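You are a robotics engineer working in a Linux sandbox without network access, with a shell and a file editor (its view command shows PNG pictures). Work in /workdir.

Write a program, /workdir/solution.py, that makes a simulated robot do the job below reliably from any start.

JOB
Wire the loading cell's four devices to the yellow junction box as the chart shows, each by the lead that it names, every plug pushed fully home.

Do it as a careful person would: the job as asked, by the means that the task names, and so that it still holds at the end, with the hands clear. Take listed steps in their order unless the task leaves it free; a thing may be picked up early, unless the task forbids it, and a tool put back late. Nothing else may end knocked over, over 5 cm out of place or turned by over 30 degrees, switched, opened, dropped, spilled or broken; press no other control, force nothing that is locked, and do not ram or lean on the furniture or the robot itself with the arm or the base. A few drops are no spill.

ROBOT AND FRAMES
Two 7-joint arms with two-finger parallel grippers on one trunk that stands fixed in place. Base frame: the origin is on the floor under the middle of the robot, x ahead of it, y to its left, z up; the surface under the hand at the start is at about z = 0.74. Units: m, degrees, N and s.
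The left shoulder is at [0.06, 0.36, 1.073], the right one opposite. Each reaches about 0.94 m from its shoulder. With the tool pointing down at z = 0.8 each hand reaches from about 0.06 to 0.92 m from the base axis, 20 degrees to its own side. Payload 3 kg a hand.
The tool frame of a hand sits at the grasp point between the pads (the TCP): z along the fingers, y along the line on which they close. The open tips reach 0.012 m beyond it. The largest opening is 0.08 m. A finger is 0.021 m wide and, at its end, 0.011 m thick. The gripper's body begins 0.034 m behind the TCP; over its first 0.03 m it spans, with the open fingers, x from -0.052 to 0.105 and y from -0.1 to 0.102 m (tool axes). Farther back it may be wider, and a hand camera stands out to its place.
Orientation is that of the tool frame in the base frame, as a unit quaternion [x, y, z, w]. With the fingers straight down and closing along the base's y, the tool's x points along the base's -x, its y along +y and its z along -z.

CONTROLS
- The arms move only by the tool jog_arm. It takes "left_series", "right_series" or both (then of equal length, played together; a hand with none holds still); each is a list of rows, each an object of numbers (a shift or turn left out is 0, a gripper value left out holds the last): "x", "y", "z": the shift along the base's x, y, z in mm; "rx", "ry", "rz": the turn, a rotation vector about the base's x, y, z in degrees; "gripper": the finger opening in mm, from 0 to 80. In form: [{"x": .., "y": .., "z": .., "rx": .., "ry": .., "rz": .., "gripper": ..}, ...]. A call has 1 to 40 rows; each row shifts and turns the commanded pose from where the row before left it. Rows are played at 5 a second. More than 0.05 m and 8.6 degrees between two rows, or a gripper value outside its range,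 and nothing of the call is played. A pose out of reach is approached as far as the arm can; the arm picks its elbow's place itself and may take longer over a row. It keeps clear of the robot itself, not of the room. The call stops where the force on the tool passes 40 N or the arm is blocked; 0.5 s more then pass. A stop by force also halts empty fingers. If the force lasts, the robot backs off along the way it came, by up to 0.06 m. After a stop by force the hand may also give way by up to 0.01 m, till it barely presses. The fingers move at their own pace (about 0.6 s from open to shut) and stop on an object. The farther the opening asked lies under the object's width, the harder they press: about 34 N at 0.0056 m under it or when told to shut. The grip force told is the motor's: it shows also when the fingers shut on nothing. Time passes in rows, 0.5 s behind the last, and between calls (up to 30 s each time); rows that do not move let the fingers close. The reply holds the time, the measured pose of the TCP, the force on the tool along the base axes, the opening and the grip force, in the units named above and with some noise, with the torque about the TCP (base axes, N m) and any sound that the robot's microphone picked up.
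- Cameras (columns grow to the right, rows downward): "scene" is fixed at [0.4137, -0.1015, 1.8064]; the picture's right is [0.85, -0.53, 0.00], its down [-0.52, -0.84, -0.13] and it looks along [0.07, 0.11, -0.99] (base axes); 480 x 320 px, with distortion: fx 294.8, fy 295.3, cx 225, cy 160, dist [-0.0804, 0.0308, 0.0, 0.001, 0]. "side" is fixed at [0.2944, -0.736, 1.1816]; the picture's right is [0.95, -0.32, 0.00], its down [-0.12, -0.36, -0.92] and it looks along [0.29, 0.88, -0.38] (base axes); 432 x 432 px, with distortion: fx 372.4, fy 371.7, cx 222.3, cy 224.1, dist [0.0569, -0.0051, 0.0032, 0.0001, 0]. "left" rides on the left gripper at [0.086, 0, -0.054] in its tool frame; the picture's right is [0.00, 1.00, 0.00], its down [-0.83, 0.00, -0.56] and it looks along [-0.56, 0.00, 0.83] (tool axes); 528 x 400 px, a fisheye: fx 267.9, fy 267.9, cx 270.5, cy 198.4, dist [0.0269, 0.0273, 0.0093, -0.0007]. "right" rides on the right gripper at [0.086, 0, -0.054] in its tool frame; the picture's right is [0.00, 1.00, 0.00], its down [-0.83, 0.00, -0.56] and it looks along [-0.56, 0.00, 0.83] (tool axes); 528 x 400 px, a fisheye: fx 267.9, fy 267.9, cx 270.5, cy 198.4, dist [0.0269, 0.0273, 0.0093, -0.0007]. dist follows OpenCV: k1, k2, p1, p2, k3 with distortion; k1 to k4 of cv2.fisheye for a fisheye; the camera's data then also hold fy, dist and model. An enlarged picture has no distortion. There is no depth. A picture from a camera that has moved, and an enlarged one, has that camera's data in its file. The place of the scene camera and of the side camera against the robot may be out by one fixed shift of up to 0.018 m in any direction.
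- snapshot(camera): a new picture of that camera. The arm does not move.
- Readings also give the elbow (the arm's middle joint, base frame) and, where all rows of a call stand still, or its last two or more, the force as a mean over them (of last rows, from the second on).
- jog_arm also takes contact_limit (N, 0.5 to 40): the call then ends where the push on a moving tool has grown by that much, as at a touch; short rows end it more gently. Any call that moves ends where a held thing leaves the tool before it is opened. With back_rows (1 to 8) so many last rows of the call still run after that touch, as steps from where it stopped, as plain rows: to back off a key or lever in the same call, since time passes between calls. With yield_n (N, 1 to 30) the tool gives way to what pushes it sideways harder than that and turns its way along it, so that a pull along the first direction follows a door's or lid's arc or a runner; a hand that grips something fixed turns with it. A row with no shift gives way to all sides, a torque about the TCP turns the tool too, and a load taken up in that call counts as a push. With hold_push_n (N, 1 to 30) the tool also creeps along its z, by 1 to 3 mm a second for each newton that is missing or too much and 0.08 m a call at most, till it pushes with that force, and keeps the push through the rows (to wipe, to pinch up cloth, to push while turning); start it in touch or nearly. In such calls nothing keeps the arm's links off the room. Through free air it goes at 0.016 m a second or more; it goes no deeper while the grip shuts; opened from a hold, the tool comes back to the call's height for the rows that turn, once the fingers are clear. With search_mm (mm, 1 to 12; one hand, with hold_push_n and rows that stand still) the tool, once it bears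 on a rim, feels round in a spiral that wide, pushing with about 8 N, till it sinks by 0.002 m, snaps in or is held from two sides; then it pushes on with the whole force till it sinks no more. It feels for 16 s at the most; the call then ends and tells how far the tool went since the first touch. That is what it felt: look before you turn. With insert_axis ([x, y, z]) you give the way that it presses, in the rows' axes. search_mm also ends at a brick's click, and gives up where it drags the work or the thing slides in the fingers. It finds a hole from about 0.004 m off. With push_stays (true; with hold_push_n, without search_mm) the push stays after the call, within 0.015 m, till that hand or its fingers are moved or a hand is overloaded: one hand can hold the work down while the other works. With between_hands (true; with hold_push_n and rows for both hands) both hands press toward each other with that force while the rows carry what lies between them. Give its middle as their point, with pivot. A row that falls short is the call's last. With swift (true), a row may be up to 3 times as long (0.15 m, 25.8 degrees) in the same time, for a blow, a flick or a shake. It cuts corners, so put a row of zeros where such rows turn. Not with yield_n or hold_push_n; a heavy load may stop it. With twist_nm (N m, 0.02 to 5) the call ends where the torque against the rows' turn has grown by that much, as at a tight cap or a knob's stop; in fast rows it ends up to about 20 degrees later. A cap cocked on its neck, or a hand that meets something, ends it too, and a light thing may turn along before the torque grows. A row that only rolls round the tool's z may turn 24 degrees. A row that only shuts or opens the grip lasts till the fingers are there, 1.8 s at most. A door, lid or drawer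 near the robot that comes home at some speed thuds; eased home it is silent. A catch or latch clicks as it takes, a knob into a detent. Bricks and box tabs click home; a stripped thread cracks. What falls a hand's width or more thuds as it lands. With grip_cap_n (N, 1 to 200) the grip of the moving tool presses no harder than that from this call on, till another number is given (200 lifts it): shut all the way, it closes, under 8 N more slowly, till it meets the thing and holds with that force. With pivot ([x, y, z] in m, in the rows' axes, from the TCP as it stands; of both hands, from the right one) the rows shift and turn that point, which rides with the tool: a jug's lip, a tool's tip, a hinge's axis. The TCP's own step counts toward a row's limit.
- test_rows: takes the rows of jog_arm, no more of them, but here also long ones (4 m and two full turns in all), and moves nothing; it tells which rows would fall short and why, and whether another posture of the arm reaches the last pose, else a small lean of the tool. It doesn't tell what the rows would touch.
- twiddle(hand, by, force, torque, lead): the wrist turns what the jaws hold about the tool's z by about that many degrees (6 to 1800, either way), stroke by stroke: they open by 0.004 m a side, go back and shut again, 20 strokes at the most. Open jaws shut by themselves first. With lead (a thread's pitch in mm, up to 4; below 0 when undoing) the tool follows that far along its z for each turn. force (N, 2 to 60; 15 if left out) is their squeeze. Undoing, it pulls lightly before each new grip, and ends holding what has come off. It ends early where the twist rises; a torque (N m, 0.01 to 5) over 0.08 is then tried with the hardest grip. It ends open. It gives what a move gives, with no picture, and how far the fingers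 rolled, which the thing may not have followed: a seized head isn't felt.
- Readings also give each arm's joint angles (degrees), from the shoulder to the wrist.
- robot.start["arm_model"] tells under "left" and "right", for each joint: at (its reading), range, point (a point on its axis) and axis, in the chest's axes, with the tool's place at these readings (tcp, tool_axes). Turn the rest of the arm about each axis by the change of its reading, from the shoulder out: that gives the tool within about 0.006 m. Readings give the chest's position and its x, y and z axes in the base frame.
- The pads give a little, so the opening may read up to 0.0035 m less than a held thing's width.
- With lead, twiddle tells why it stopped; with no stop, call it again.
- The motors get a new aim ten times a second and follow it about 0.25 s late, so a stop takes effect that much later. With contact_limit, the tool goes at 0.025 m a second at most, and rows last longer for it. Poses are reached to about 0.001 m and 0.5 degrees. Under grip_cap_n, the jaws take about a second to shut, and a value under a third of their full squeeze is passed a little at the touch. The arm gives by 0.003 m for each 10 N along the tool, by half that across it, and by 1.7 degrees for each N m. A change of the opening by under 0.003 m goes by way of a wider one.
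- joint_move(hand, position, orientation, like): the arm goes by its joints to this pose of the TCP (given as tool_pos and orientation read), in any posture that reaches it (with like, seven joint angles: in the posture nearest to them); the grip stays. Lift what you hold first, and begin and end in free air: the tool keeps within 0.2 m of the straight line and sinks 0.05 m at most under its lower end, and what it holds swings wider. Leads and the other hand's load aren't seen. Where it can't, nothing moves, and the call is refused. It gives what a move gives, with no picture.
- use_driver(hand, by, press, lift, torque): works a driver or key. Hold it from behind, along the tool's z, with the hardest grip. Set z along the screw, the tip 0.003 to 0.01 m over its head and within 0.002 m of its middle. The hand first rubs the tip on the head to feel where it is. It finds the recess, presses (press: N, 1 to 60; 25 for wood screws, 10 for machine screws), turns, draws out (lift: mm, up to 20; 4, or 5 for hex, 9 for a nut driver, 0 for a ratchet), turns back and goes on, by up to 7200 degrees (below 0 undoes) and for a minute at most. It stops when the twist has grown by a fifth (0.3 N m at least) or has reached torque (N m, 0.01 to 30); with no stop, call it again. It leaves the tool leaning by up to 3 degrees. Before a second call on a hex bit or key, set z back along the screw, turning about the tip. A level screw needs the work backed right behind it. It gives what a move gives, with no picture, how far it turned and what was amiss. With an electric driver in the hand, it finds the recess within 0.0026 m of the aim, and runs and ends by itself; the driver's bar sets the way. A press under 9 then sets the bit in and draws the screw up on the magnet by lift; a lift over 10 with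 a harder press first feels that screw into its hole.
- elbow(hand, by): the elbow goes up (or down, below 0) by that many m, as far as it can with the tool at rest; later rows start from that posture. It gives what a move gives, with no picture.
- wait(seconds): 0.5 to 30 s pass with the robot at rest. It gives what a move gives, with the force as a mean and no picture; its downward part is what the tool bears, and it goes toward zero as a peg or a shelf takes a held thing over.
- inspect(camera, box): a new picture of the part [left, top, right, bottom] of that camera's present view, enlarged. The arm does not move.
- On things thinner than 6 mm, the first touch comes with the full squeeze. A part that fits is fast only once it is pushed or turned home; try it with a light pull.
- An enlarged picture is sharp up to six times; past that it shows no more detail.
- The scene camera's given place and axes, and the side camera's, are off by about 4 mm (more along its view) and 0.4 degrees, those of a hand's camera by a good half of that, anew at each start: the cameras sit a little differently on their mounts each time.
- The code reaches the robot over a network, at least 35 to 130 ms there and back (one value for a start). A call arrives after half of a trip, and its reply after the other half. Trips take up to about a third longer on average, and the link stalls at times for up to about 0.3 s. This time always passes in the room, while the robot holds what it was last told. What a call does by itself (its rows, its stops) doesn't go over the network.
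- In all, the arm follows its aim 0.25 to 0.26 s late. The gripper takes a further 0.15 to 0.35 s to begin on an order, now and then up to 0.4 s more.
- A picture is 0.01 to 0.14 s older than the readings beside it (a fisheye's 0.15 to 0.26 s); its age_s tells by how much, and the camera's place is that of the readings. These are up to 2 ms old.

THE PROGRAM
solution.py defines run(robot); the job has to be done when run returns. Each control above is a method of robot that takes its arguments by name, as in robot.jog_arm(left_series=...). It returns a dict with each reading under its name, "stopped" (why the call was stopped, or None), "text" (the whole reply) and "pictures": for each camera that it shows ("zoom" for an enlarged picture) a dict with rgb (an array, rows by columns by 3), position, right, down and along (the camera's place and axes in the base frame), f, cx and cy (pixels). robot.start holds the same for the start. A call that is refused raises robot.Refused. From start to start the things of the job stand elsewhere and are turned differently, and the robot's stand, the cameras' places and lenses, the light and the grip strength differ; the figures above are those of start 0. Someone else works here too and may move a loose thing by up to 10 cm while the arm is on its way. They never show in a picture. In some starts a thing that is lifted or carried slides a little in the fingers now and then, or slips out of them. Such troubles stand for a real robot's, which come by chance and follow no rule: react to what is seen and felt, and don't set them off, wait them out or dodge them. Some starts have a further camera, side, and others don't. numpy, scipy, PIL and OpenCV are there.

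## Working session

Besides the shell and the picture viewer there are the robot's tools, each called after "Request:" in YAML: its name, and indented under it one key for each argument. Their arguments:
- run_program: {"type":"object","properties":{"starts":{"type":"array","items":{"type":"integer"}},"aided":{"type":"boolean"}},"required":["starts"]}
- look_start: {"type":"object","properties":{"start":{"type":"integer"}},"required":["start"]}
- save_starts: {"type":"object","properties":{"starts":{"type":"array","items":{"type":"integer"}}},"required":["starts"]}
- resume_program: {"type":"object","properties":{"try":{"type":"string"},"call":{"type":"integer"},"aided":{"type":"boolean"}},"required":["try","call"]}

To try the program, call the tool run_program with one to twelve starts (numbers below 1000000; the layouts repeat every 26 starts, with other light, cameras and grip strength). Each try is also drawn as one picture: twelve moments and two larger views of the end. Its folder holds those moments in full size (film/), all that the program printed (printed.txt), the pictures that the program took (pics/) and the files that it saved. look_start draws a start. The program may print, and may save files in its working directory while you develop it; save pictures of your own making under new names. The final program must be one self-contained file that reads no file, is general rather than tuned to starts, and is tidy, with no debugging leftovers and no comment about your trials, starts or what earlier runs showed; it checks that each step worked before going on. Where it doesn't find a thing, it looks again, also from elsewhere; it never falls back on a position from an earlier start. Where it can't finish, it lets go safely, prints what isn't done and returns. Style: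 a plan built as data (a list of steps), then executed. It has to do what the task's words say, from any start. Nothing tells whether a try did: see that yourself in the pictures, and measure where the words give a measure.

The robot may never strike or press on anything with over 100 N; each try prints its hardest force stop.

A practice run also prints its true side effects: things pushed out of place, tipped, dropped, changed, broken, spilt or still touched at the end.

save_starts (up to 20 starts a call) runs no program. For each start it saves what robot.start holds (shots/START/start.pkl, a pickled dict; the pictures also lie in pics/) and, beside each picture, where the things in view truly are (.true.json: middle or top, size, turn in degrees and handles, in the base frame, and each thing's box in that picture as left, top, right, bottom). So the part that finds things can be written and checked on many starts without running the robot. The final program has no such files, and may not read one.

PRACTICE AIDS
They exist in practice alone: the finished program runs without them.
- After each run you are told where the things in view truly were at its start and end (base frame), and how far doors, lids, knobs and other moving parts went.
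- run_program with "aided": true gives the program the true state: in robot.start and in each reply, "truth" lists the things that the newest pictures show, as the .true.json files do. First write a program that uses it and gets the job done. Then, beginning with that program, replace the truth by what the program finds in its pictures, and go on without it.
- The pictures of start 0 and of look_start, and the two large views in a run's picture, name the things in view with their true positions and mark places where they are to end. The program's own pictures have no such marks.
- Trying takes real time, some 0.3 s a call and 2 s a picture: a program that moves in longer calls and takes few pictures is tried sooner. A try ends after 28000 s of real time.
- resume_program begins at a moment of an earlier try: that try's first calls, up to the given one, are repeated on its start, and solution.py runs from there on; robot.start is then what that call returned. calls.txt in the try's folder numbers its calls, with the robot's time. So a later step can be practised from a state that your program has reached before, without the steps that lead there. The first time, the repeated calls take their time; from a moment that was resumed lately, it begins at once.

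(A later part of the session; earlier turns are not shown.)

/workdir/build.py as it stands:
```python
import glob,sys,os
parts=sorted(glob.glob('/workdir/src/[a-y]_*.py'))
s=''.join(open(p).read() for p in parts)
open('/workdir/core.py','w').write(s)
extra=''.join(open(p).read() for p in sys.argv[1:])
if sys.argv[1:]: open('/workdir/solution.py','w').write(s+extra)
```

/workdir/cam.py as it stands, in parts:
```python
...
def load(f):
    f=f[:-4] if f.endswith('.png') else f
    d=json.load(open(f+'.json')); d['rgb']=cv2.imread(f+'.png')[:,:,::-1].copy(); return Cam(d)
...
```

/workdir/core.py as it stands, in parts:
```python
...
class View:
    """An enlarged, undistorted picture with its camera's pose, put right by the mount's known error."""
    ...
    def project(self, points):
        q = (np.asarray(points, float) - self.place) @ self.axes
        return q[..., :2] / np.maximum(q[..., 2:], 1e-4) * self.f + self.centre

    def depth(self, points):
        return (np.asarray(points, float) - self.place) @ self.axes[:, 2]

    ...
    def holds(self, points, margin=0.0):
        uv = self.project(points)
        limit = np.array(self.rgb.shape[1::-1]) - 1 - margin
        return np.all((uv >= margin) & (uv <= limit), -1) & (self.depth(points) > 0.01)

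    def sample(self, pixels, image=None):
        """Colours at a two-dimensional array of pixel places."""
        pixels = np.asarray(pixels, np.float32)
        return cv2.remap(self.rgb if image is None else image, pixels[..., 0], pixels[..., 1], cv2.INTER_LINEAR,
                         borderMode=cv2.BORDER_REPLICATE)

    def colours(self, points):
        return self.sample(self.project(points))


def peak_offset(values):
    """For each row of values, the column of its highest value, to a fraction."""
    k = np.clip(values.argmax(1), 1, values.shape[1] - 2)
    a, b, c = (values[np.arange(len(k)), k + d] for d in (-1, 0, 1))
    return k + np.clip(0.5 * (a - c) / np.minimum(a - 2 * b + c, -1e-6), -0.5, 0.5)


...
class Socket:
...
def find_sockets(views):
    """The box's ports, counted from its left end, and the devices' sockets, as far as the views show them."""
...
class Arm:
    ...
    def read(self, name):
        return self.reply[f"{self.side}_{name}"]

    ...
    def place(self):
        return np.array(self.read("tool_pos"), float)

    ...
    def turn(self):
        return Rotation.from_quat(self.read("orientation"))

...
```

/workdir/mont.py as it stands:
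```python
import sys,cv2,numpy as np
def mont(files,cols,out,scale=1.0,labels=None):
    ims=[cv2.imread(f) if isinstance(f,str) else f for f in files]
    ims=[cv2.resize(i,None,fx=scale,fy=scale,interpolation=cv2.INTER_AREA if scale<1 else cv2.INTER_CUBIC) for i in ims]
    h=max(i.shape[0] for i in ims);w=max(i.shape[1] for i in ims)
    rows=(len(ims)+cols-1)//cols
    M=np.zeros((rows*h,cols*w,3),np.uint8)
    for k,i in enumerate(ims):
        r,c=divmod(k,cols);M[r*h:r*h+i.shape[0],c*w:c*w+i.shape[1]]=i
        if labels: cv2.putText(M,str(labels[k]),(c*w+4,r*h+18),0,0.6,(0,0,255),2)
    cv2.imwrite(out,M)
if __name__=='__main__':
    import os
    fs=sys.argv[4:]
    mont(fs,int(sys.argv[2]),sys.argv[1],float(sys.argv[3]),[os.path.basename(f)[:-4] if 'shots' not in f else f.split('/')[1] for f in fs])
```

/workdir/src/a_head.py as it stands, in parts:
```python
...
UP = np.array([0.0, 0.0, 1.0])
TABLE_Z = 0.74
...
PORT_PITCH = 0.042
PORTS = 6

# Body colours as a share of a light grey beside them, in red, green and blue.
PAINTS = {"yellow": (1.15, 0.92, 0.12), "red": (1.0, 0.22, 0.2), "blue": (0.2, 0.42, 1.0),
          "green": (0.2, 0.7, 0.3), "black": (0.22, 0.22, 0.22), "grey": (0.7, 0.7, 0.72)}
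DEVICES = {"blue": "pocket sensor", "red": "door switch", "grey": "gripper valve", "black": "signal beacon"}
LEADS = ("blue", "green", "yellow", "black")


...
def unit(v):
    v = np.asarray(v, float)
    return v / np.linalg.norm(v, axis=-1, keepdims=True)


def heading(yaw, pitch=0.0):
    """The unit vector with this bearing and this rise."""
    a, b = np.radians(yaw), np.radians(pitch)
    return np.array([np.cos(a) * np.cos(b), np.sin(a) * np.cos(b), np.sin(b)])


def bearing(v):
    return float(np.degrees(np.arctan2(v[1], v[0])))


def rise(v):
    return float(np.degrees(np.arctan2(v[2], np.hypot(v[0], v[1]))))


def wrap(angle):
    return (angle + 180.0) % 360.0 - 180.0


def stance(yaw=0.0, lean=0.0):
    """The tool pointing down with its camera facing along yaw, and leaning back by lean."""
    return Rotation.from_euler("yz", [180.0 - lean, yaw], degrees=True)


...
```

```bash
cd /workdir; tail -n +23 runs/008_start0/log.txt | grep -v '^\(left\|right\|chest\)'| sed 's/right joints allow.*//' | cut -c1-210 | awk '/depth/{print; next} /n=3 /&&c++>3{ if ($0 ~ /sound|stop|force/) print; next} {print}';  python3 mont.py tmp/a.png 4 0.9 $(ls runs/008_start0/pics/*zoom.png | tail -n +11)
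```

```text
  #23 t=33.6 jog_arm right n=12  p=[0.5214, -0.1375, 0.8365] F=[0.4, 0.2, 0.0] T=[-0.02, 0.0, -0.03] o=0.0297 j=[6, 19, 19, 136, -60, 25, 107]  
  #24 inspect right 
  #25 t=35.1 jog_arm right n=4  p=[0.5208, -0.1384, 0.7566] F=[0.1, 0.0, 0.1] T=[0.0, -0.01, 0.0] o=0.0297 j=[25, 30, -2, 131, -69, 16, 119]  
  #26 t=35.9 jog_arm right n=1  p=[0.5213, -0.1375, 0.7557] F=[0.6, -0.7, 0.5] T=[0.04, 0.01, -0.01] o=0.0297 j=[25, 31, -2, 131, -69, 16, 119]  
  #27 t=36.7 jog_arm right n=1  p=[0.5223, -0.1384, 0.756] F=[0.3, 0.1, 0.1] T=[0.03, -0.02, 0.0] o=0.0297 j=[25, 31, -2, 131, -68, 16, 118]  
  #28 inspect right 
  #29 t=38.2 jog_arm right n=2  p=[0.5222, -0.1384, 0.7559] F=[-0.2, 0.4, 0.7] T=[-0.05, 0.01, 0.02] o=0.0136 j=[25, 31, -2, 131, -68, 16, 118]  
  #30 inspect right 
  #31 t=39.5 jog_arm right n=3  p=[0.5218, -0.139, 0.7959] F=[0.5, 0.2, -0.2] T=[0.04, 0.02, -0.02] o=0.0136 j=[22, 24, 1, 134, -62, 19, 111]  
  #32 t=41.5 jog_arm right n=7  p=[0.6106, -0.1138, 0.7817] F=[0.5, -1.0, 0.1] T=[0.02, 0.0, -0.02] o=0.0136 j=[13, 36, 7, 120, -61, 12, 76]  
  #33 inspect right 
  #34 snapshot scene 
[(array([ 0.47621148, -0.28269845,  0.748     ]), -39.0, 90), (array([ 0.639, -0.114,  0.774]), 0.0, 90)]
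  #35 t=42.4 jog_arm right n=1  p=[0.6269, -0.1144, 0.79] F=[-0.7, 0.0, 0.3] T=[0.03, -0.01, -0.03] o=0.0136 j=[10, 36, 10, 118, -57, 13, 72]  
  #36 t=43.2 jog_arm right n=1  p=[0.628, -0.1134, 0.7899] F=[-0.3, -0.6, 0.6] T=[0.01, 0.01, -0.06] o=0.0136 j=[10, 36, 10, 117, -57, 14, 71]  
  #37 t=44.0 jog_arm right n=1  p=[0.6283, -0.1135, 0.7886] F=[0.6, -0.5, -0.5] T=[0.02, -0.03, -0.04] o=0.0136 j=[10, 36, 10, 117, -57, 13, 72]  
  #38 inspect right 
  #39 inspect side 
  #40 t=45.4 jog_arm right n=3  p=[0.6288, -0.1138, 0.7886] F=[0.4, 0.5, 0.5] T=[-0.01, -0.01, 0.0] o=0.0136 j=[10, 37, 10, 117, -57, 13, 71]  
   depth -11.8 [0.4 0.5 0.5]
  #41 t=46.6 jog_arm right n=3  p=[0.6303, -0.1135, 0.7886] F=[0.1, 0.0, -0.2] T=[-0.01, 0.01, -0.02] o=0.0136 j=[10, 37, 10, 117, -57, 14, 71]  
   depth -10.3 [ 0.1  0.  -0.2]
  #42 t=47.8 jog_arm right n=3  p=[0.6311, -0.1142, 0.7887] F=[-0.1, 0.2, -0.5] T=[0.0, 0.0, 0.0] o=0.0136 j=[10, 37, 10, 117, -57, 14, 71]  
   depth -9.5 [-0.1  0.2 -0.5]
   depth -8.3 [-1.3 -2.7  1.2]
   depth -7.5 [-2.4 -2.3  2.4]
   depth -6.9 [-3.9 -1.1  1.8]
   depth -6.1 [-3.8 -1.4  1.6]
   depth -5.6 [-5.3 -4.3  2.4]
   depth -4.8 [-6.6 -4.2  3.2]
   depth -4.6 [-6.7 -3.9  3.8]
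   depth -3.9 [-9.1 -4.3  2.2]
   depth -3.5 [-9.1 -5.2  2. ]
   depth -2.7 [-11.3  -4.9   2.5]
   depth -1.5 [-9.  -5.8  2. ]
   depth -0.0 [-9.3 -5.2  2. ]
   depth 1.0 [-9.6 -5.5  4.8]
   depth 1.0 [-13.7  -6.    3.9]
   depth 1.1 [-14.4  -5.5   4.3]
clock: 65.7
  #58 inspect right 
  #59 snapshot scene 
[(array([ 0.475153  , -0.28683006,  0.748     ]), -49.0, 90), (array([ 0.66999741, -0.11529669,  0.781     ]), -1.0, 92)]
   depth 1.1 [-13.   -5.6   5.2]
   depth 1.1 [-8.9 -4.1  3. ]
   depth 1.1 [-6.3 -3.5  2. ]
   depth 1.1 [-3.2 -4.2  1.8]
   depth 1.0 [-1.  -3.9  2.5]
   depth 1.0 [ 0.9 -2.3  2.2]
   depth 1.0 [ 4.1 -1.9  1.6]
   depth 0.8 [ 8.1 -1.3 -1. ]
   depth 0.1 [ 9.5 -1.6 -1.7]
   depth -1.2 [ 8.4 -0.3 -1.2]
   depth -1.7 [ 9.4 -1.5 -2.1]
   depth -4.9 [ 3.3 -1.1 -1.1]
   depth -7.1 [-0.9 -0.7 -0.9]
   depth -7.8 [ 0.7 -1.4  0.6]
  #74 snapshot scene 
[(array([ 0.47569845, -0.28821148,  0.748     ]), -51.0, 90), (array([ 0.661, -0.115,  0.781]), 0.0, 92)]
```

View /workdir/tmp/a.png

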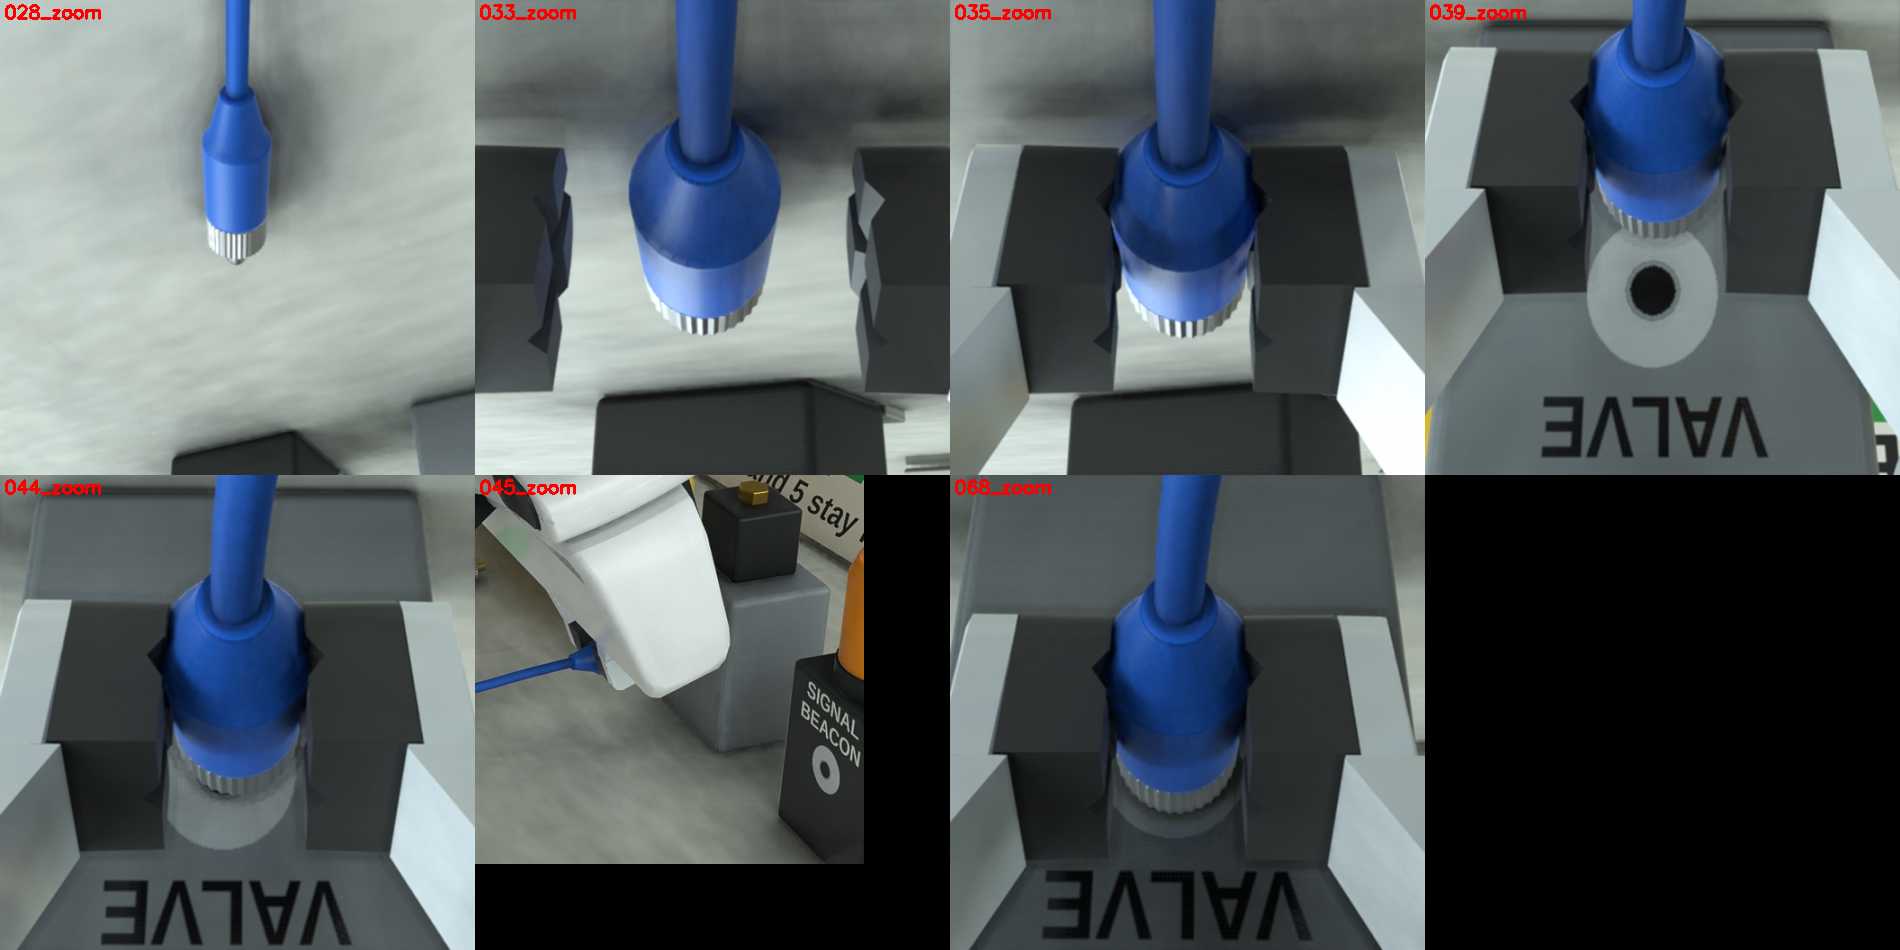

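```bash
cd /workdir; cat > src/e_leads.py <<'E'


# ---------------------------------------------------------------- leads on the table

class TableMap:
    """The table seen from straight above, with the colour of the lead that covers each cell."""

    def __init__(self, view, low, high, cell, visible):
        self.low, self.cell = np.array(low[:2], float), cell
        xs, ys = (np.arange(low[k], high[k], cell) for k in (0, 1))
        points = np.stack(np.broadcast_arrays(xs[:, None], ys[None, :], LIE_Z), -1)
        rgb = view.colours(points) + 1.0
        self.seen = view.holds(points, 1) & visible(view, points)
        self.shade = self.on_table(rgb)
        total = self.shade.sum(2) + 0.1
        red, green, blue = np.moveaxis(self.shade / total[..., None], 2, 0)
        self.leads = {"blue": blue - red > 0.17,
                      "green": (green - np.maximum(red, blue) > 0.1),
                      "yellow": (green - blue > 0.17) & (red - blue > 0.2) & (red < 1.45 * green)}
        coloured = np.any(list(self.leads.values()), 0)
        self.leads["black"] = (self.shade.max(2) < 0.43) & ~coloured
        for name in self.leads:
            self.leads[name] &= self.seen
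        self.clutter = np.any(list(self.leads.values()), 0)

    def on_table(self, rgb):
        """Colours as a share of the bare table's there. Cells off the table's edges count as not seen."""
        hue = rgb / rgb.sum(2, keepdims=True)
        greyish = self.seen & (np.ptp(hue, axis=2) < 0.12) & (rgb.mean(2) > 0.5 * np.median(rgb[self.seen]))
        if greyish.sum() < 100:
            self.seen[:] = False
            return np.ones_like(rgb)
        cast = np.median(hue[greyish], 0)
        bare = greyish & (np.abs(hue - cast).max(2) < 0.035)
        size = int(0.02 / self.cell) | 1
        solid = cv2.morphologyEx(bare.astype(np.uint8), cv2.MORPH_OPEN, np.ones((size // 2, size // 2), np.uint8))
        labels, _ = ndimage.label(cv2.dilate(solid, np.ones((size * 2, size * 2), np.uint8)))
        largest = labels == np.bincount(labels[labels > 0], minlength=2).argmax()
        top = np.zeros(bare.shape, np.uint8)
        if (largest & (solid > 0)).any():
            cv2.fillConvexPoly(top, cv2.convexHull(np.argwhere(largest & (solid > 0))[:, ::-1].astype(np.int32)), 1)
        self.seen &= top > 0
        balanced = rgb / (3 * cast)
        grey = np.where(self.seen & bare, balanced.mean(2), 0).astype(np.float32)
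        light = cv2.morphologyEx(cv2.blur(grey, (3, 3)), cv2.MORPH_CLOSE, np.ones((size * 2, size * 2), np.uint8))
        return balanced / np.maximum(cv2.blur(light, (size, size)), 0.4 * np.median(grey[bare & self.seen]))[..., None]

    def at(self, layer, points):
        """A layer's values under the points; 0 outside the map."""
        index = (np.asarray(points)[..., :2] - self.low) / self.cell
        return ndimage.map_coordinates(layer.astype(np.float32), np.moveaxis(index, -1, 0), order=1)

    def places(self, mask):
        return self.low + np.argwhere(mask) * self.cell

    def plugs(self, lead):
        """The plugs of this colour that lie on the table, the clearest first."""
        mask = self.leads[lead].astype(np.float32)
        bulk = ndimage.uniform_filter(mask, int(0.011 / self.cell) | 1)
        labels, count = ndimage.label(bulk > 0.72)
        along, across = np.meshgrid(np.arange(-0.056, 0.0101, 0.002), np.arange(-0.012, 0.0121, 0.002))
        radius = np.interp(-along, *np.array(PROFILE[1:] + [(PLUG_LENGTH + 1e-4, CABLE_R)]).T)
        inside = (np.abs(across) < radius - 0.0005) & (along < -NUT_LENGTH)
        outside = (np.abs(across) > radius + 0.0015) | (along > -NUT_LENGTH + 0.002)
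        nut = (np.abs(across) < 0.006) & (along > -NUT_LENGTH + 0.002) & (along < 0.004)
        weight = inside / inside.sum() - 0.7 * outside / outside.sum() - 0.3 * nut / nut.sum()
        found = []
        for middle in ndimage.center_of_mass(bulk > 0.72, labels, range(1, count + 1)):
            def best_of(yaws, shifts):
                c, s = np.cos(np.radians(yaws))[:, None, None, None], np.sin(np.radians(yaws))[:, None, None, None]
                u, v = along + 0.022 + shifts[:, 0, None, None], across + shifts[:, 1, None, None]
                spot = self.low + np.array(middle) * self.cell
                score = (self.at(mask, spot + np.stack([u * c - v * s, u * s + v * c], -1)) * weight).sum((2, 3))
                i, j = np.unravel_index(score.argmax(), score.shape)
                nose = np.r_[spot, LIE_Z] + heading(yaws[i]) * (0.022 + shifts[j, 0]) + heading(yaws[i] + 90) * shifts[j, 1]
                return float(score[i, j]), Plug(lead, nose, heading(yaws[i]))
            _, rough = best_of(np.arange(0.0, 360, 10), np.array(list(itertools.product(
                np.arange(-0.009, 0.0091, 0.003), (-0.002, 0, 0.002)))))
            found.append(best_of(rough.yaw + np.arange(-10.0, 11, 2.5), np.array(list(itertools.product(
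                np.arange(-0.01, 0.0101, 0.001), np.arange(-0.003, 0.0031, 0.001))))))
        plugs = []
        for score, plug in sorted(found, key=lambda item: -item[0]):
            if score > 0.5 and all(np.linalg.norm(plug.middle - other.middle) > 0.012 for other in plugs):
                plug.score = score
                plugs.append(plug)
        return plugs
E
cat > src/d_plug.py <<'E'


# ---------------------------------------------------------------- plugs

@dataclass
class Plug:
    """A plug's pose: nose is the middle of the nut's front face, and axis points along the pin."""
    lead: str
    nose: np.ndarray
    axis: np.ndarray
    score: float = 0.0

    @property
    def yaw(self):
        return bearing(self.axis)

    @property
    def middle(self):
        return self.nose - 0.021 * self.axis

    def moved(self, turn, shift):
        return Plug(self.lead, turn.apply(self.nose) + shift, turn.apply(self.axis), self.score)
E
python3 - <<'E'
s=open('/workdir/src/a_head.py').read()
s=s.replace("PORTS = 6\n","""PORTS = 6

# A plug's radius by the distance behind its nose: nut, barrel, shoulder and tail.
PROFILE = [(0.0, 0.0074), (0.010, 0.007), (0.032, 0.007), (0.034, 0.0058), (0.044, 0.0033)]
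NUT_LENGTH, PLUG_LENGTH, PIN_LENGTH = 0.010, 0.044, 0.010
CABLE_R = 0.0022
LIE_Z = TABLE_Z + 0.0073
""")
open('/workdir/src/a_head.py','w').write(s)
E
python3 build.py; cat > t_map.py <<'E'
from core import *
import pickle,glob,time,json
from mont import mont
np.set_printoptions(precision=3,suppress=True,linewidth=200)
COL=dict(blue=(255,80,0),green=(0,200,0),yellow=(0,220,255),black=(0,0,0))
def draw(m,plugs=(),sc=1):
    im=np.clip(m.shade[:,:,::-1]*200,0,255).astype(np.uint8); im[~m.seen]//=3
    b=np.full_like(im,255); b[~m.seen]=128
    for k,c in COL.items(): b[m.leads[k]]=c
    out=[]
    for i in (im,b):
        i=np.ascontiguousarray(i)
        for p in plugs:
            q=[((x[:2]-m.low)/m.cell)[::-1].round().astype(int) for x in(p.nose,p.nose+0.02*p.axis)]
            cv2.line(i,tuple(q[0]),tuple(q[1]),(0,0,255),2)
        out.append(i[::-1,::-1])
    return np.vstack(out)
def vis(face):
    def f(view,pts):
        q=(pts-view.place)@view.axes
        return (pts[...,0]<face-0.006)&((q[...,1]/q[...,2]<0.27)|(np.abs(q[...,0]/q[...,2])<0.3))
    return f
if __name__=='__main__':
  ims=[]
  for d in sorted(glob.glob('runs/006_start*')):
    out=pickle.load(open(d+'/out.pkl','rb')); s=int(d.split('start')[1])
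    T={}
    for f in glob.glob(f'shots/{s}/pics/*.true.json'):
        for t in json.load(open(f))['things']:
            if 'plug' in t['name']: T[tuple(t['centre'])]=t
    F=find_sockets([View(out[k][1]['pictures']['zoom']) for k in (1,3)]); face=F['port 1'].centre[0]
    res=[];t0=time.time()
    for k in (5,7):
        v=View(out[k][1]['pictures']['zoom'])
        m=TableMap(v,(face-0.42,v.place[1]-0.33),(face,v.place[1]+0.33),0.001,vis(face))
        P=[p for l in LEADS for p in m.plugs(l)]
        for p in P:
            c=p.nose-0.017*p.axis; t=min(T.values(),key=lambda t:np.linalg.norm(c-t['centre']))
            res.append('%s%s %.2f %.0f/%.0f'%('' if t['name'].startswith(p.lead) else 'BAD',p.lead[:3],p.score,1e3*np.linalg.norm(c-t['centre']),wrap(p.yaw-t['yaw']-90)))
        if s in(13,2,22): ims.append(draw(m,P))
    print(s,'%.1fs'%(time.time()-t0),' | '.join(res))
  mont(ims[:3],3,'tmp/a.png')
E
python3 t_map.py
```

```text
0 1.7s gre 1.00 3/-2 | gre 0.99 3/-1 | yel 1.00 2/1 | yel 1.00 0/0 | bla 0.77 2/2 | bla 0.70 2/1 | bla 0.59 243/38 | bla 0.54 214/-5 | blu 1.00 2/-1 | blu 1.00 2/-1 | gre 0.97 3/1
13 1.4s blu 0.66 1/-26 | gre 0.99 1/2 | gre 0.97 1/-1 | yel 0.82 5/0 | yel 0.82 2/0 | bla 0.99 1/4 | bla 0.86 2/2 | bla 0.53 81/8 | blu 1.00 4/2 | blu 1.00 4/2 | gre 0.97 5/2 | bla 0.78 5/8
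14 1.2s gre 0.99 2/3 | yel 0.97 3/2 | yel 0.95 5/-1 | bla 0.85 6/2 | bla 0.51 14/-0 | blu 1.00 6/0 | blu 0.99 6/0 | gre 1.00 5/0 | gre 0.97 6/0
18 1.4s gre 0.93 2/2 | yel 0.99 5/0 | yel 0.98 3/0 | bla 0.98 4/2 | bla 0.82 4/4 | blu 0.99 2/1 | blu 0.99 3/1 | gre 1.00 4/-1 | gre 0.99 3/-0 | bla 0.68 3/0 | bla 0.56 134/165
2 1.2s gre 0.94 4/3 | yel 0.99 4/-0 | yel 0.99 5/-0 | bla 0.77 4/6 | bla 0.63 14/-1 | blu 1.00 3/-1 | gre 0.99 3/0 | gre 0.95 10/0
20 1.2s gre 0.79 27/-155 | yel 0.99 1/-2 | bla 0.99 2/4 | blu 1.00 3/0 | blu 0.99 3/0 | gre 0.99 4/0 | gre 0.99 3/0 | bla 0.76 7/2 | bla 0.65 5/-2
22 1.7s gre 0.99 3/-1 | gre 0.97 3/1 | yel 1.00 2/1 | yel 0.99 1/-2 | bla 0.93 4/6 | bla 0.78 3/1 | bla 0.66 162/-4 | bla 0.61 195/164 | blu 1.00 2/1 | blu 1.00 1/1 | gre 1.00 1/1 | gre 0.97 1/4 | bla 0.88 1/-1
25 1.4s gre 0.98 3/0 | gre 0.90 3/3 | yel 0.99 3/-0 | yel 0.81 11/-8 | bla 0.96 6/9 | bla 0.88 3/5 | bla 0.62 126/172 | blu 1.00 2/0 | blu 1.00 1/0 | gre 1.00 3/-2 | gre 0.96 4/-2 | bla 0.98 2/1
3 1.1s gre 0.99 4/0 | yel 0.99 1/2 | bla 0.75 4/4 | bla 0.69 3/4 | blu 0.99 6/-1 | blu 0.98 7/2 | bla 0.71 2/-0
6 1.4s gre 0.87 6/4 | yel 0.99 3/0 | yel 0.94 2/0 | bla 0.95 5/4 | bla 0.90 4/4 | blu 1.00 2/-0 | blu 1.00 2/0 | gre 1.00 1/2 | gre 0.98 2/2 | bla 0.75 3/1
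7 1.0s yel 0.99 3/0 | yel 0.97 3/0 | bla 0.86 6/2 | blu 1.00 4/0 | blu 0.99 4/-2 | gre 0.99 4/-4 | gre 0.99 4/-2
8 2.1s yel 0.93 5/0 | yel 0.91 5/0 | bla 0.95 3/7 | bla 0.77 2/6 | BADbla 0.74 148/95 | blu 1.00 3/-3 | blu 1.00 4/-0 | gre 1.00 4/2 | gre 1.00 3/0 | yel 0.99 5/0 | BADyel 0.63 187/174 | BADyel 0.59 155/-8 | bla 0.81 4/2 | bla 0.72 9/1
```

View /workdir/tmp/a.png

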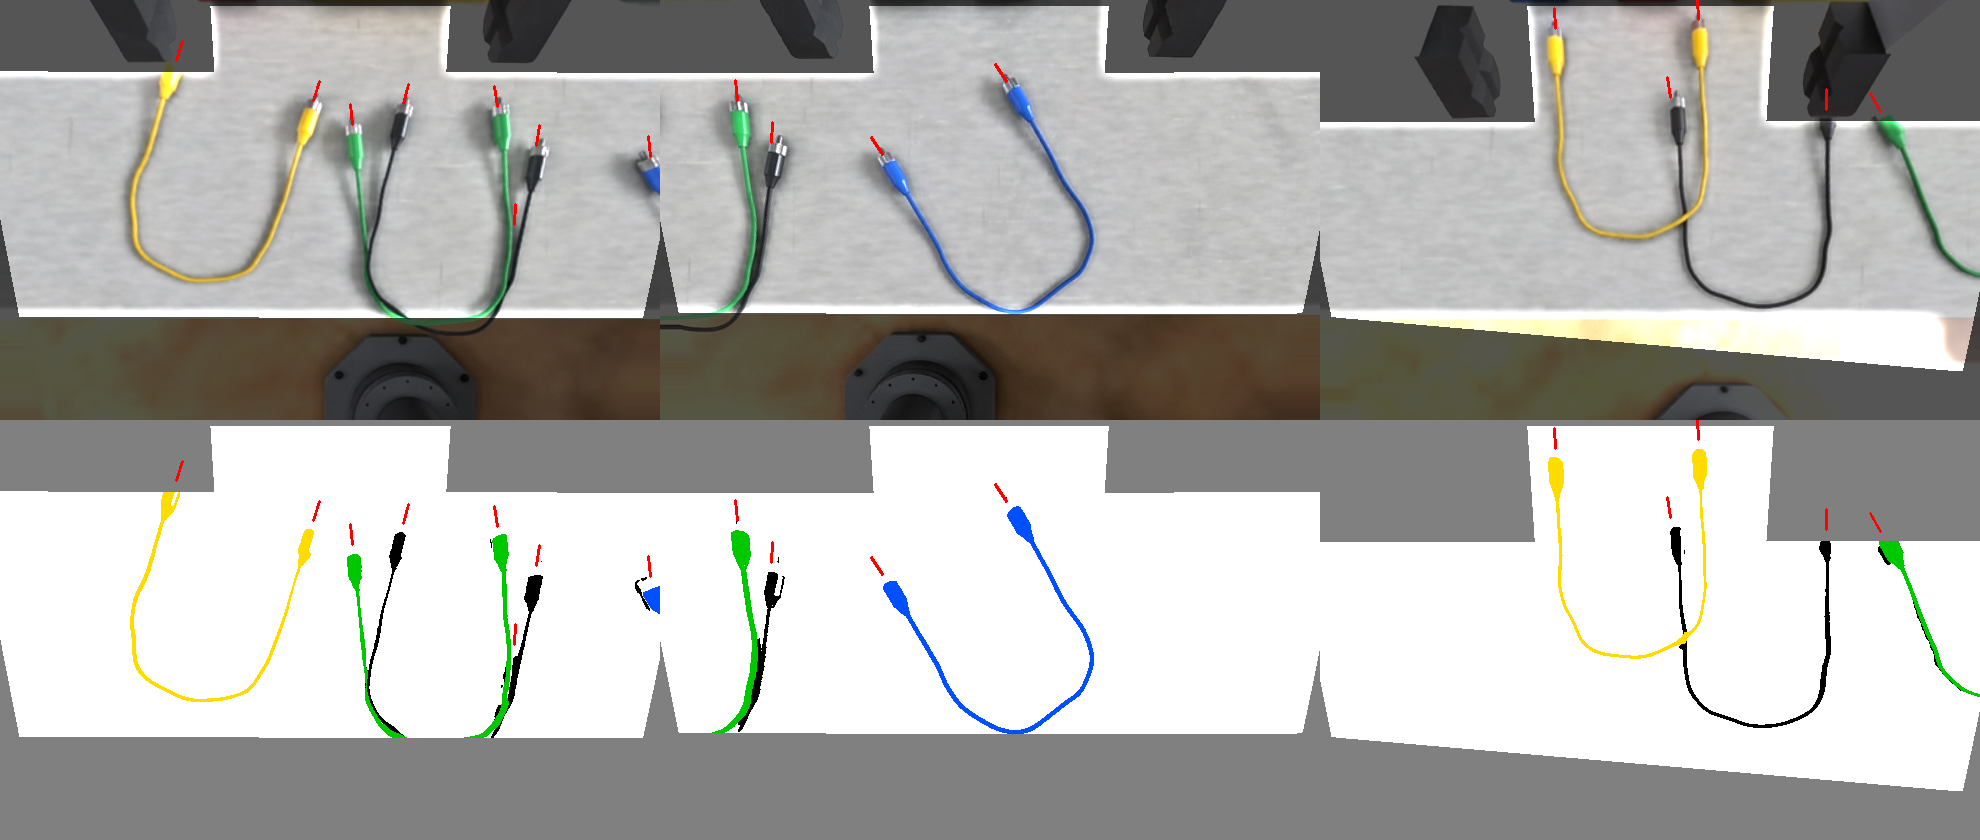

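```bash
cd /workdir; cat > dbg2.py <<'E'
from core import *
import pickle
from mont import mont
def loadrun(d):
    C=pickle.load(open(d+'/calls.pkl','rb'))
    M,S=pickle.load(open(d+'/S.pkl','rb'))
    S={k:Socket(k,p,c,y) for k,(c,y,p) in S.items()}
    def V(i): 
        return View(C[i][2]['pictures']['zoom'],M.get(C[i][1]['camera']))
    return C,M,S,V
def crop(v,P,half,sc):
    c=v.project(P); A=np.array([[sc,0,half*sc-c[0]*sc],[0,sc,half*sc-c[1]*sc]])
    im=cv2.warpAffine(v.rgb[:,:,::-1].astype(np.uint8),A,(int(2*half*sc),)*2,flags=cv2.INTER_CUBIC)
    def line(pts,col=(0,0,255),closed=True):
        q=(v.project(pts)@A[:,:2].T+A[:,2])
        cv2.polylines(im,[np.round(q*16).astype(np.int32)],closed,col,1,cv2.LINE_AA,4)
    return im,line
E
python3 - <<'E'
from dbg2 import *
C,M,S,V=loadrun('runs/008_start0')
def box(line,o,x0,x1,w,z0,z1):
    P=lambda x,y,z:np.array([o[0]+x,o[1]+y,0.74+z])
    line(np.array([P(x0,-w,z1),P(x0,w,z1),P(x1,w,z1),P(x1,-w,z1)])); line(np.array([P(x0,-w,z0),P(x0,w,z0),P(x0,w,z1),P(x0,-w,z1)]))
ims=[]
a=np.linspace(0,6.3,40)
for name,views in(('signal beacon',(15,17)),('gripper valve',(15,17)),('door switch',(6,8)),('pocket sensor',(6,8))):
  for i in views:
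    o=S[name].centre; im,line=crop(V(i),o+[0.025,0,0.03],120,2)
    if name=='signal beacon':
        box(line,o,0,0.06,0.03,0,0.085)
        for z in(0.093,0.13): line(np.c_[o[0]+0.03+0.023*np.cos(a),o[1]+0.023*np.sin(a),0*a+0.74+z],(0,255,0))
    else:
        box(line,o,0,0.06,0.03,0,0.085); box(line,o,0.013,0.047,0.017,0.085,0.115)
    ims.append(im[::-1,::-1])
mont(ims,4,'tmp/a.png')
E
```

```text
(no output)
```

View /workdir/tmp/a.png

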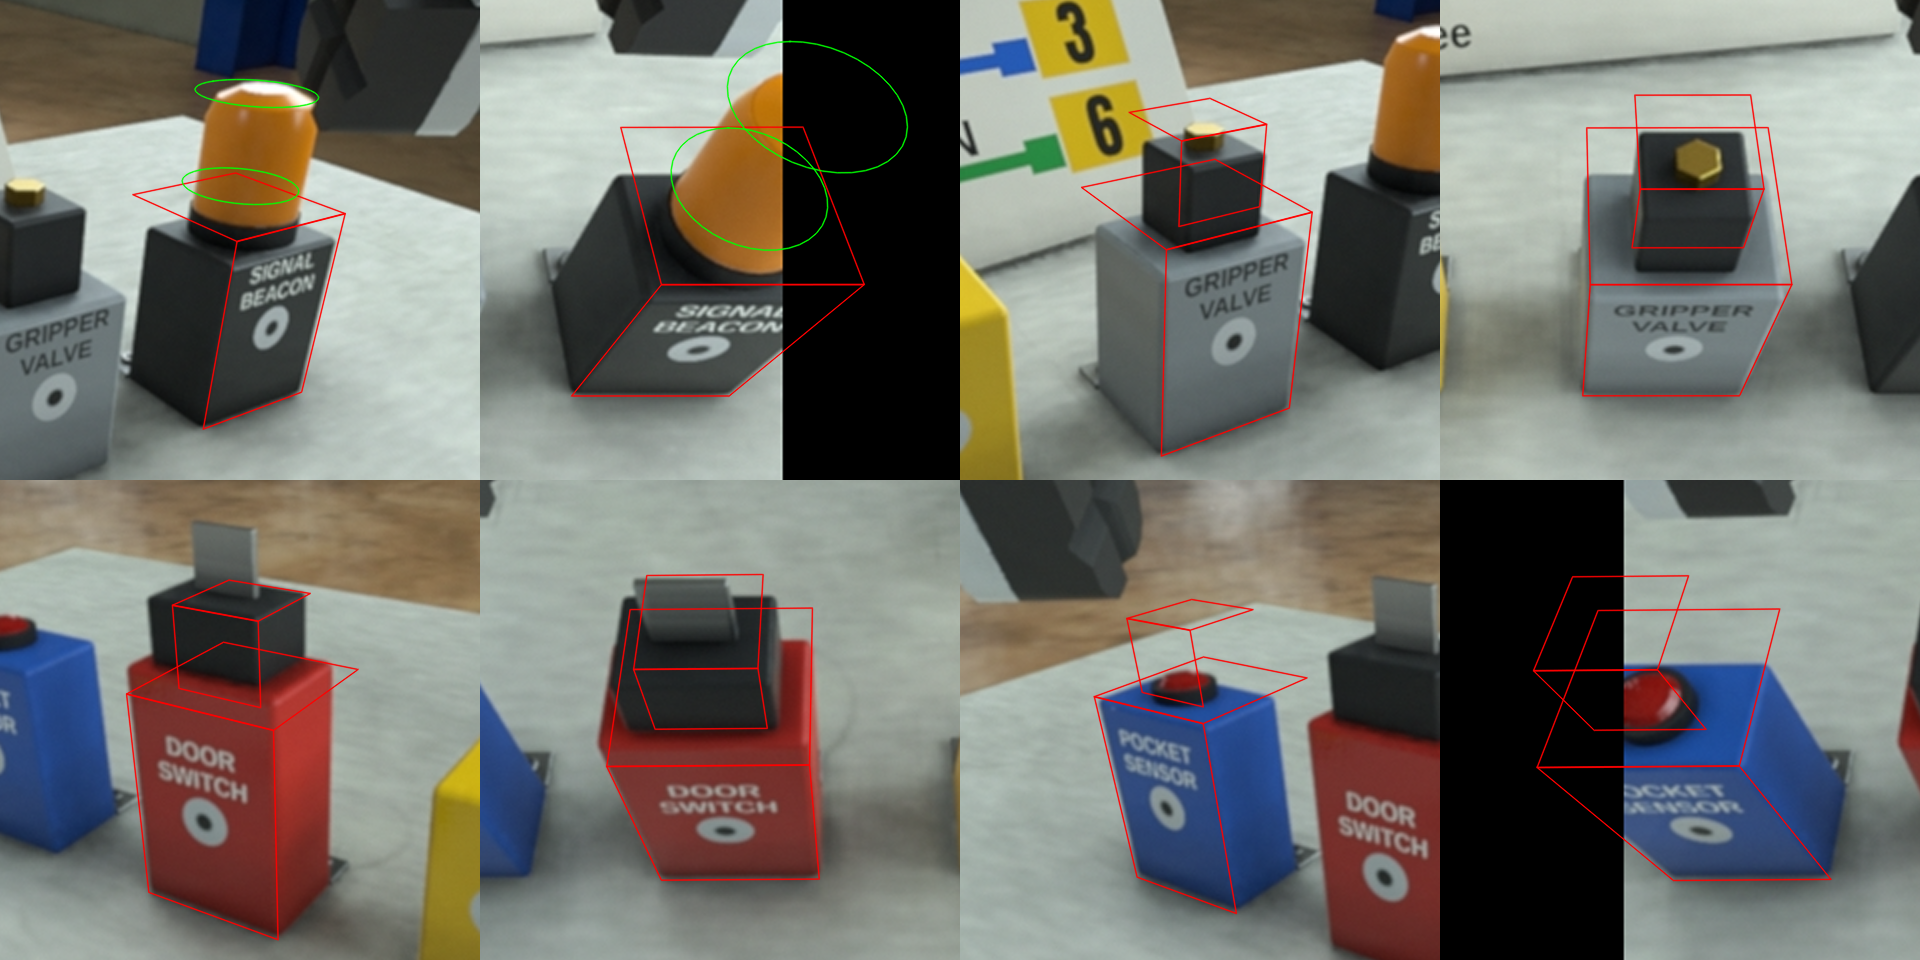

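```bash
cd /workdir; cat >> src/d_plug.py <<'E'

    def nudged(self, x):
        """Shifted along, across and over its axis (m) and turned about its barrel in yaw and pitch."""
        side = unit(np.cross(UP, self.axis))
        over = np.cross(self.axis, side)
        axis = unit(self.axis + np.tan(np.radians(x[3])) * side + np.tan(np.radians(x[4])) * over)
        middle = self.middle + x[0] * self.axis + x[1] * side + x[2] * over
        return Plug(self.lead, middle + 0.021 * axis, axis, self.score)


def plug_contours(plug, eye):
    """Points on the plug's rims and flanks as seen from the eye, with each one's tangent and kind.

    Their number does not depend on the pose, so the same points can be followed while the pose is fitted.
    """
    back = -plug.axis
    behind = (eye - plug.nose) @ back
    toward = eye - plug.nose - behind * back
    distance, toward = np.linalg.norm(toward), unit(toward)
    aside = np.cross(back, toward)

    def spokes(angles):
        return np.outer(np.cos(angles), toward) + np.outer(np.sin(angles), aside)

    points, tangents, kinds = [], [], []
    for kind, (s, radius), degrees in (("nut", PROFILE[0], np.linspace(-60, 60, 13)),
                                       ("joint", PROFILE[1], np.linspace(-70, 70, 21)),
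                                       ("shoulder", PROFILE[2], np.linspace(-175, 175, 36))):
        points.append(plug.nose + s * back + radius * spokes(np.radians(degrees)))
        tangents.append(spokes(np.radians(degrees + 90)))
        kinds += [kind] * len(degrees)
    for (s0, r0), (s1, r1) in (PROFILE[1:3], PROFILE[3:5]):
        slope = (r0 - r1) / (s1 - s0)
        limb = np.arccos(np.clip((r0 - (behind - s0) * slope) / distance, -1, 1))
        for spoke in spokes(np.array([limb, -limb])):
            a, b = plug.nose + s0 * back + r0 * spoke, plug.nose + s1 * back + r1 * spoke
            points.append(np.linspace(a, b, 8)[1:-1])
            tangents.append(np.tile(unit(b - a), (6, 1)))
            kinds += ["flank"] * 6
    return np.vstack(points), np.vstack(tangents), np.array(kinds)


def in_plain_sight(plug, eye, points):
    """Which of the points on the plug are hidden neither by the plug nor by the start of its cable."""
    way = points[:, None] + unit(eye - points)[:, None] * np.linspace(0.002, 0.06, 30)[None, :, None]
    s = (plug.nose - way) @ plug.axis
    off = np.linalg.norm(way - plug.nose + s[..., None] * plug.axis, axis=2)
    radius = np.interp(s, *np.array(PROFILE + [(PLUG_LENGTH + 1e-4, 1.5 * CABLE_R)]).T, left=0)
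    return np.all(off > radius - 0.00005, 1)


def fit_plug(view, guess, spread, starts):
    """Fits the plug's outline to the picture's edges.

    spread: how far the guess may be off, in the order of Plug.nudged. starts: nudges to begin from.
    The score of the result is the share of the outline that lies on an edge.
    """
    blur = max(1.0, 0.00012 * view.f / view.depth(guess.middle))
    tones = cv2.GaussianBlur(np.log(view.rgb + 25.0), (0, 0), blur)
    slopes = np.dstack([cv2.Sobel(tones, cv2.CV_32F, *d, scale=blur / 8) for d in ((1, 0), (0, 1))])
    spread = np.asarray(spread, float)

    def outline(x):
        plug = guess.nudged(x)
        points, tangents, kinds = plug_contours(plug, view.place)
        uv = view.project(points)
        along = unit(view.project(points + 1e-4 * tangents) - uv)
        return uv, along[:, ::-1] * [1, -1], in_plain_sight(plug, view.place, points) & view.holds(points, 3), kinds

    def edges(uv, normals, offsets):
        """How sharp an edge that runs with the outline lies at each offset from each of its points."""
        pixels = uv[:, None] + normals[:, None] * offsets[None, :, None]
        gx, gy = view.sample(pixels, slopes[..., :3]), view.sample(pixels, slopes[..., 3:])
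        nx, ny = normals[:, 0, None, None], normals[:, 1, None, None]
        across, along = np.linalg.norm(gx * nx + gy * ny, axis=2), np.linalg.norm(gx * ny - gy * nx, axis=2)
        return np.maximum(across - 0.5 * along, 0)

    def merit(x, slack):
        uv, normals, shown, _ = outline(x)
        sharp = edges(uv, normals, np.linspace(-slack, slack, 5) * blur).max(1)
        return float((sharp / (sharp + 0.04))[shown].sum() / (0.7 * shown.sum() + 20))

    def refine(x):
        for reach in (7, 4, 2.5, 2.5):
            uv, normals, shown, _ = outline(x)
            offsets = np.linspace(-reach, reach, 29) * blur
            sharp = edges(uv, normals, offsets)
            found = np.interp(peak_offset(sharp * np.exp(-0.7 * (offsets / offsets[-1]) ** 2)), np.arange(29), offsets)
            trust = shown * sharp.max(1) / (sharp.max(1) + 0.04)
            effect = np.array([((view.project(plug_contours(guess.nudged(x + 0.01 * d), view.place)[0]) - uv)
                                * normals).sum(1) * 100 for d in np.diag(spread)]).T
            step = np.zeros(5)
            for scale in (0.6 * reach, 0.4 * reach, 0.3 * reach):
                weight = trust / (1 + ((found - effect @ step) / (scale * blur)) ** 2) ** 2 / blur ** 2
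                step = np.linalg.solve(effect.T @ (effect * weight[:, None]) + np.eye(5),
                                       effect.T @ (found * weight) - x / spread)
            x = x + step * spread
        return x

    def doubt(x):
        return 0.004 * np.sum((x / spread) ** 2)

    ranked = sorted((np.asarray(x, float) for x in starts), key=lambda x: doubt(x) - merit(x, 3.0))
    best = max(map(refine, [np.zeros(5)] + ranked[:8]), key=lambda x: merit(x, 0.7) - doubt(x))
    plug = guess.nudged(best)
    plug.score = merit(best, 0.7)
    return plug
E
python3 build.py; cat >> dbg2.py <<'E'
def drawplug(v,plug,sc=1,half=None):
    im=cv2.resize(v.rgb[:,:,::-1].astype(np.uint8),None,fx=sc,fy=sc,interpolation=cv2.INTER_CUBIC)
    pts,_,k=plug_contours(plug,v.place); ok=in_plain_sight(plug,v.place,pts)
    for p,o in zip((v.project(pts)+0.5)*sc-0.5,ok):
        if o: cv2.circle(im,tuple(np.round(p*16).astype(int)),16,(0,0,255),-1,cv2.LINE_AA,4)
    if half:
        c=(v.project(plug.middle)*sc).astype(int); im=cv2.getRectSubPix(im,(2*half,2*half),(float(c[0]),float(c[1])))
    return im
def pose(C,i,h):
    r=C[i][2]; return np.array(r[h+'_tool_pos']),Rotation.from_quat(r[h+'_orientation'])
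E
python3 - <<'E'
from dbg2 import *
import time
np.set_printoptions(precision=2,suppress=True,linewidth=200)
C,M,S,V=loadrun('runs/008_start0')
ims=[]
starts=[(a,0,z,0,p) for a in(-.003,0,.003) for z in np.arange(-.004,.0041,.001) for p in(-10,-5,0,5,10)]
for i,j in((28,27),(30,29),(33,32),(38,37),(58,57)):
    p,R=pose(C,j,'right'); u=(R*stance(0,20).inv()).apply([1,0,0])
    g=Plug('blue',p+u*0.029-UP*0.0082,u); v=V(i); t=time.time()
    f=fit_plug(v,g,[.003,.001,.002,2,6],starts)
    print(i,f.nose*1e3,(f.nose-p)@u*1e3,(f.nose-p)[2]*1e3,'yaw %.1f %.1f pitch %.1f'%(f.yaw,g.yaw,rise(f.axis)),'%.2f %.1fs'%(f.score,time.time()-t))
    ims.append(drawplug(v,f,1.5,240))
mont(ims[:4],4,'tmp/a.png')
E
```

```text
28 [ 542.76 -149.24  747.88] 23.135881742944907 -8.121006376779704 yaw -29.6 -28.8 pitch -0.8 0.77 1.3s
30 [ 548.4  -151.9   746.86] 29.445348620284843 -9.039381541730895 yaw -28.5 -28.8 pitch -0.1 0.64 1.2s
33 [ 639.06 -113.48  772.73] 28.47280787318322 -8.967223339040542 yaw -0.4 -0.3 pitch -1.0 0.54 1.2s
38 [ 657.18 -112.65  780.07] 28.89694767957549 -8.530836450564848 yaw 0.9 0.2 pitch -0.4 0.50 1.7s
58 [ 671.43 -113.44  781.71] 29.75250124551784 -7.188376003771313 yaw 0.1 -0.2 pitch -5.9 0.74 1.8s
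```

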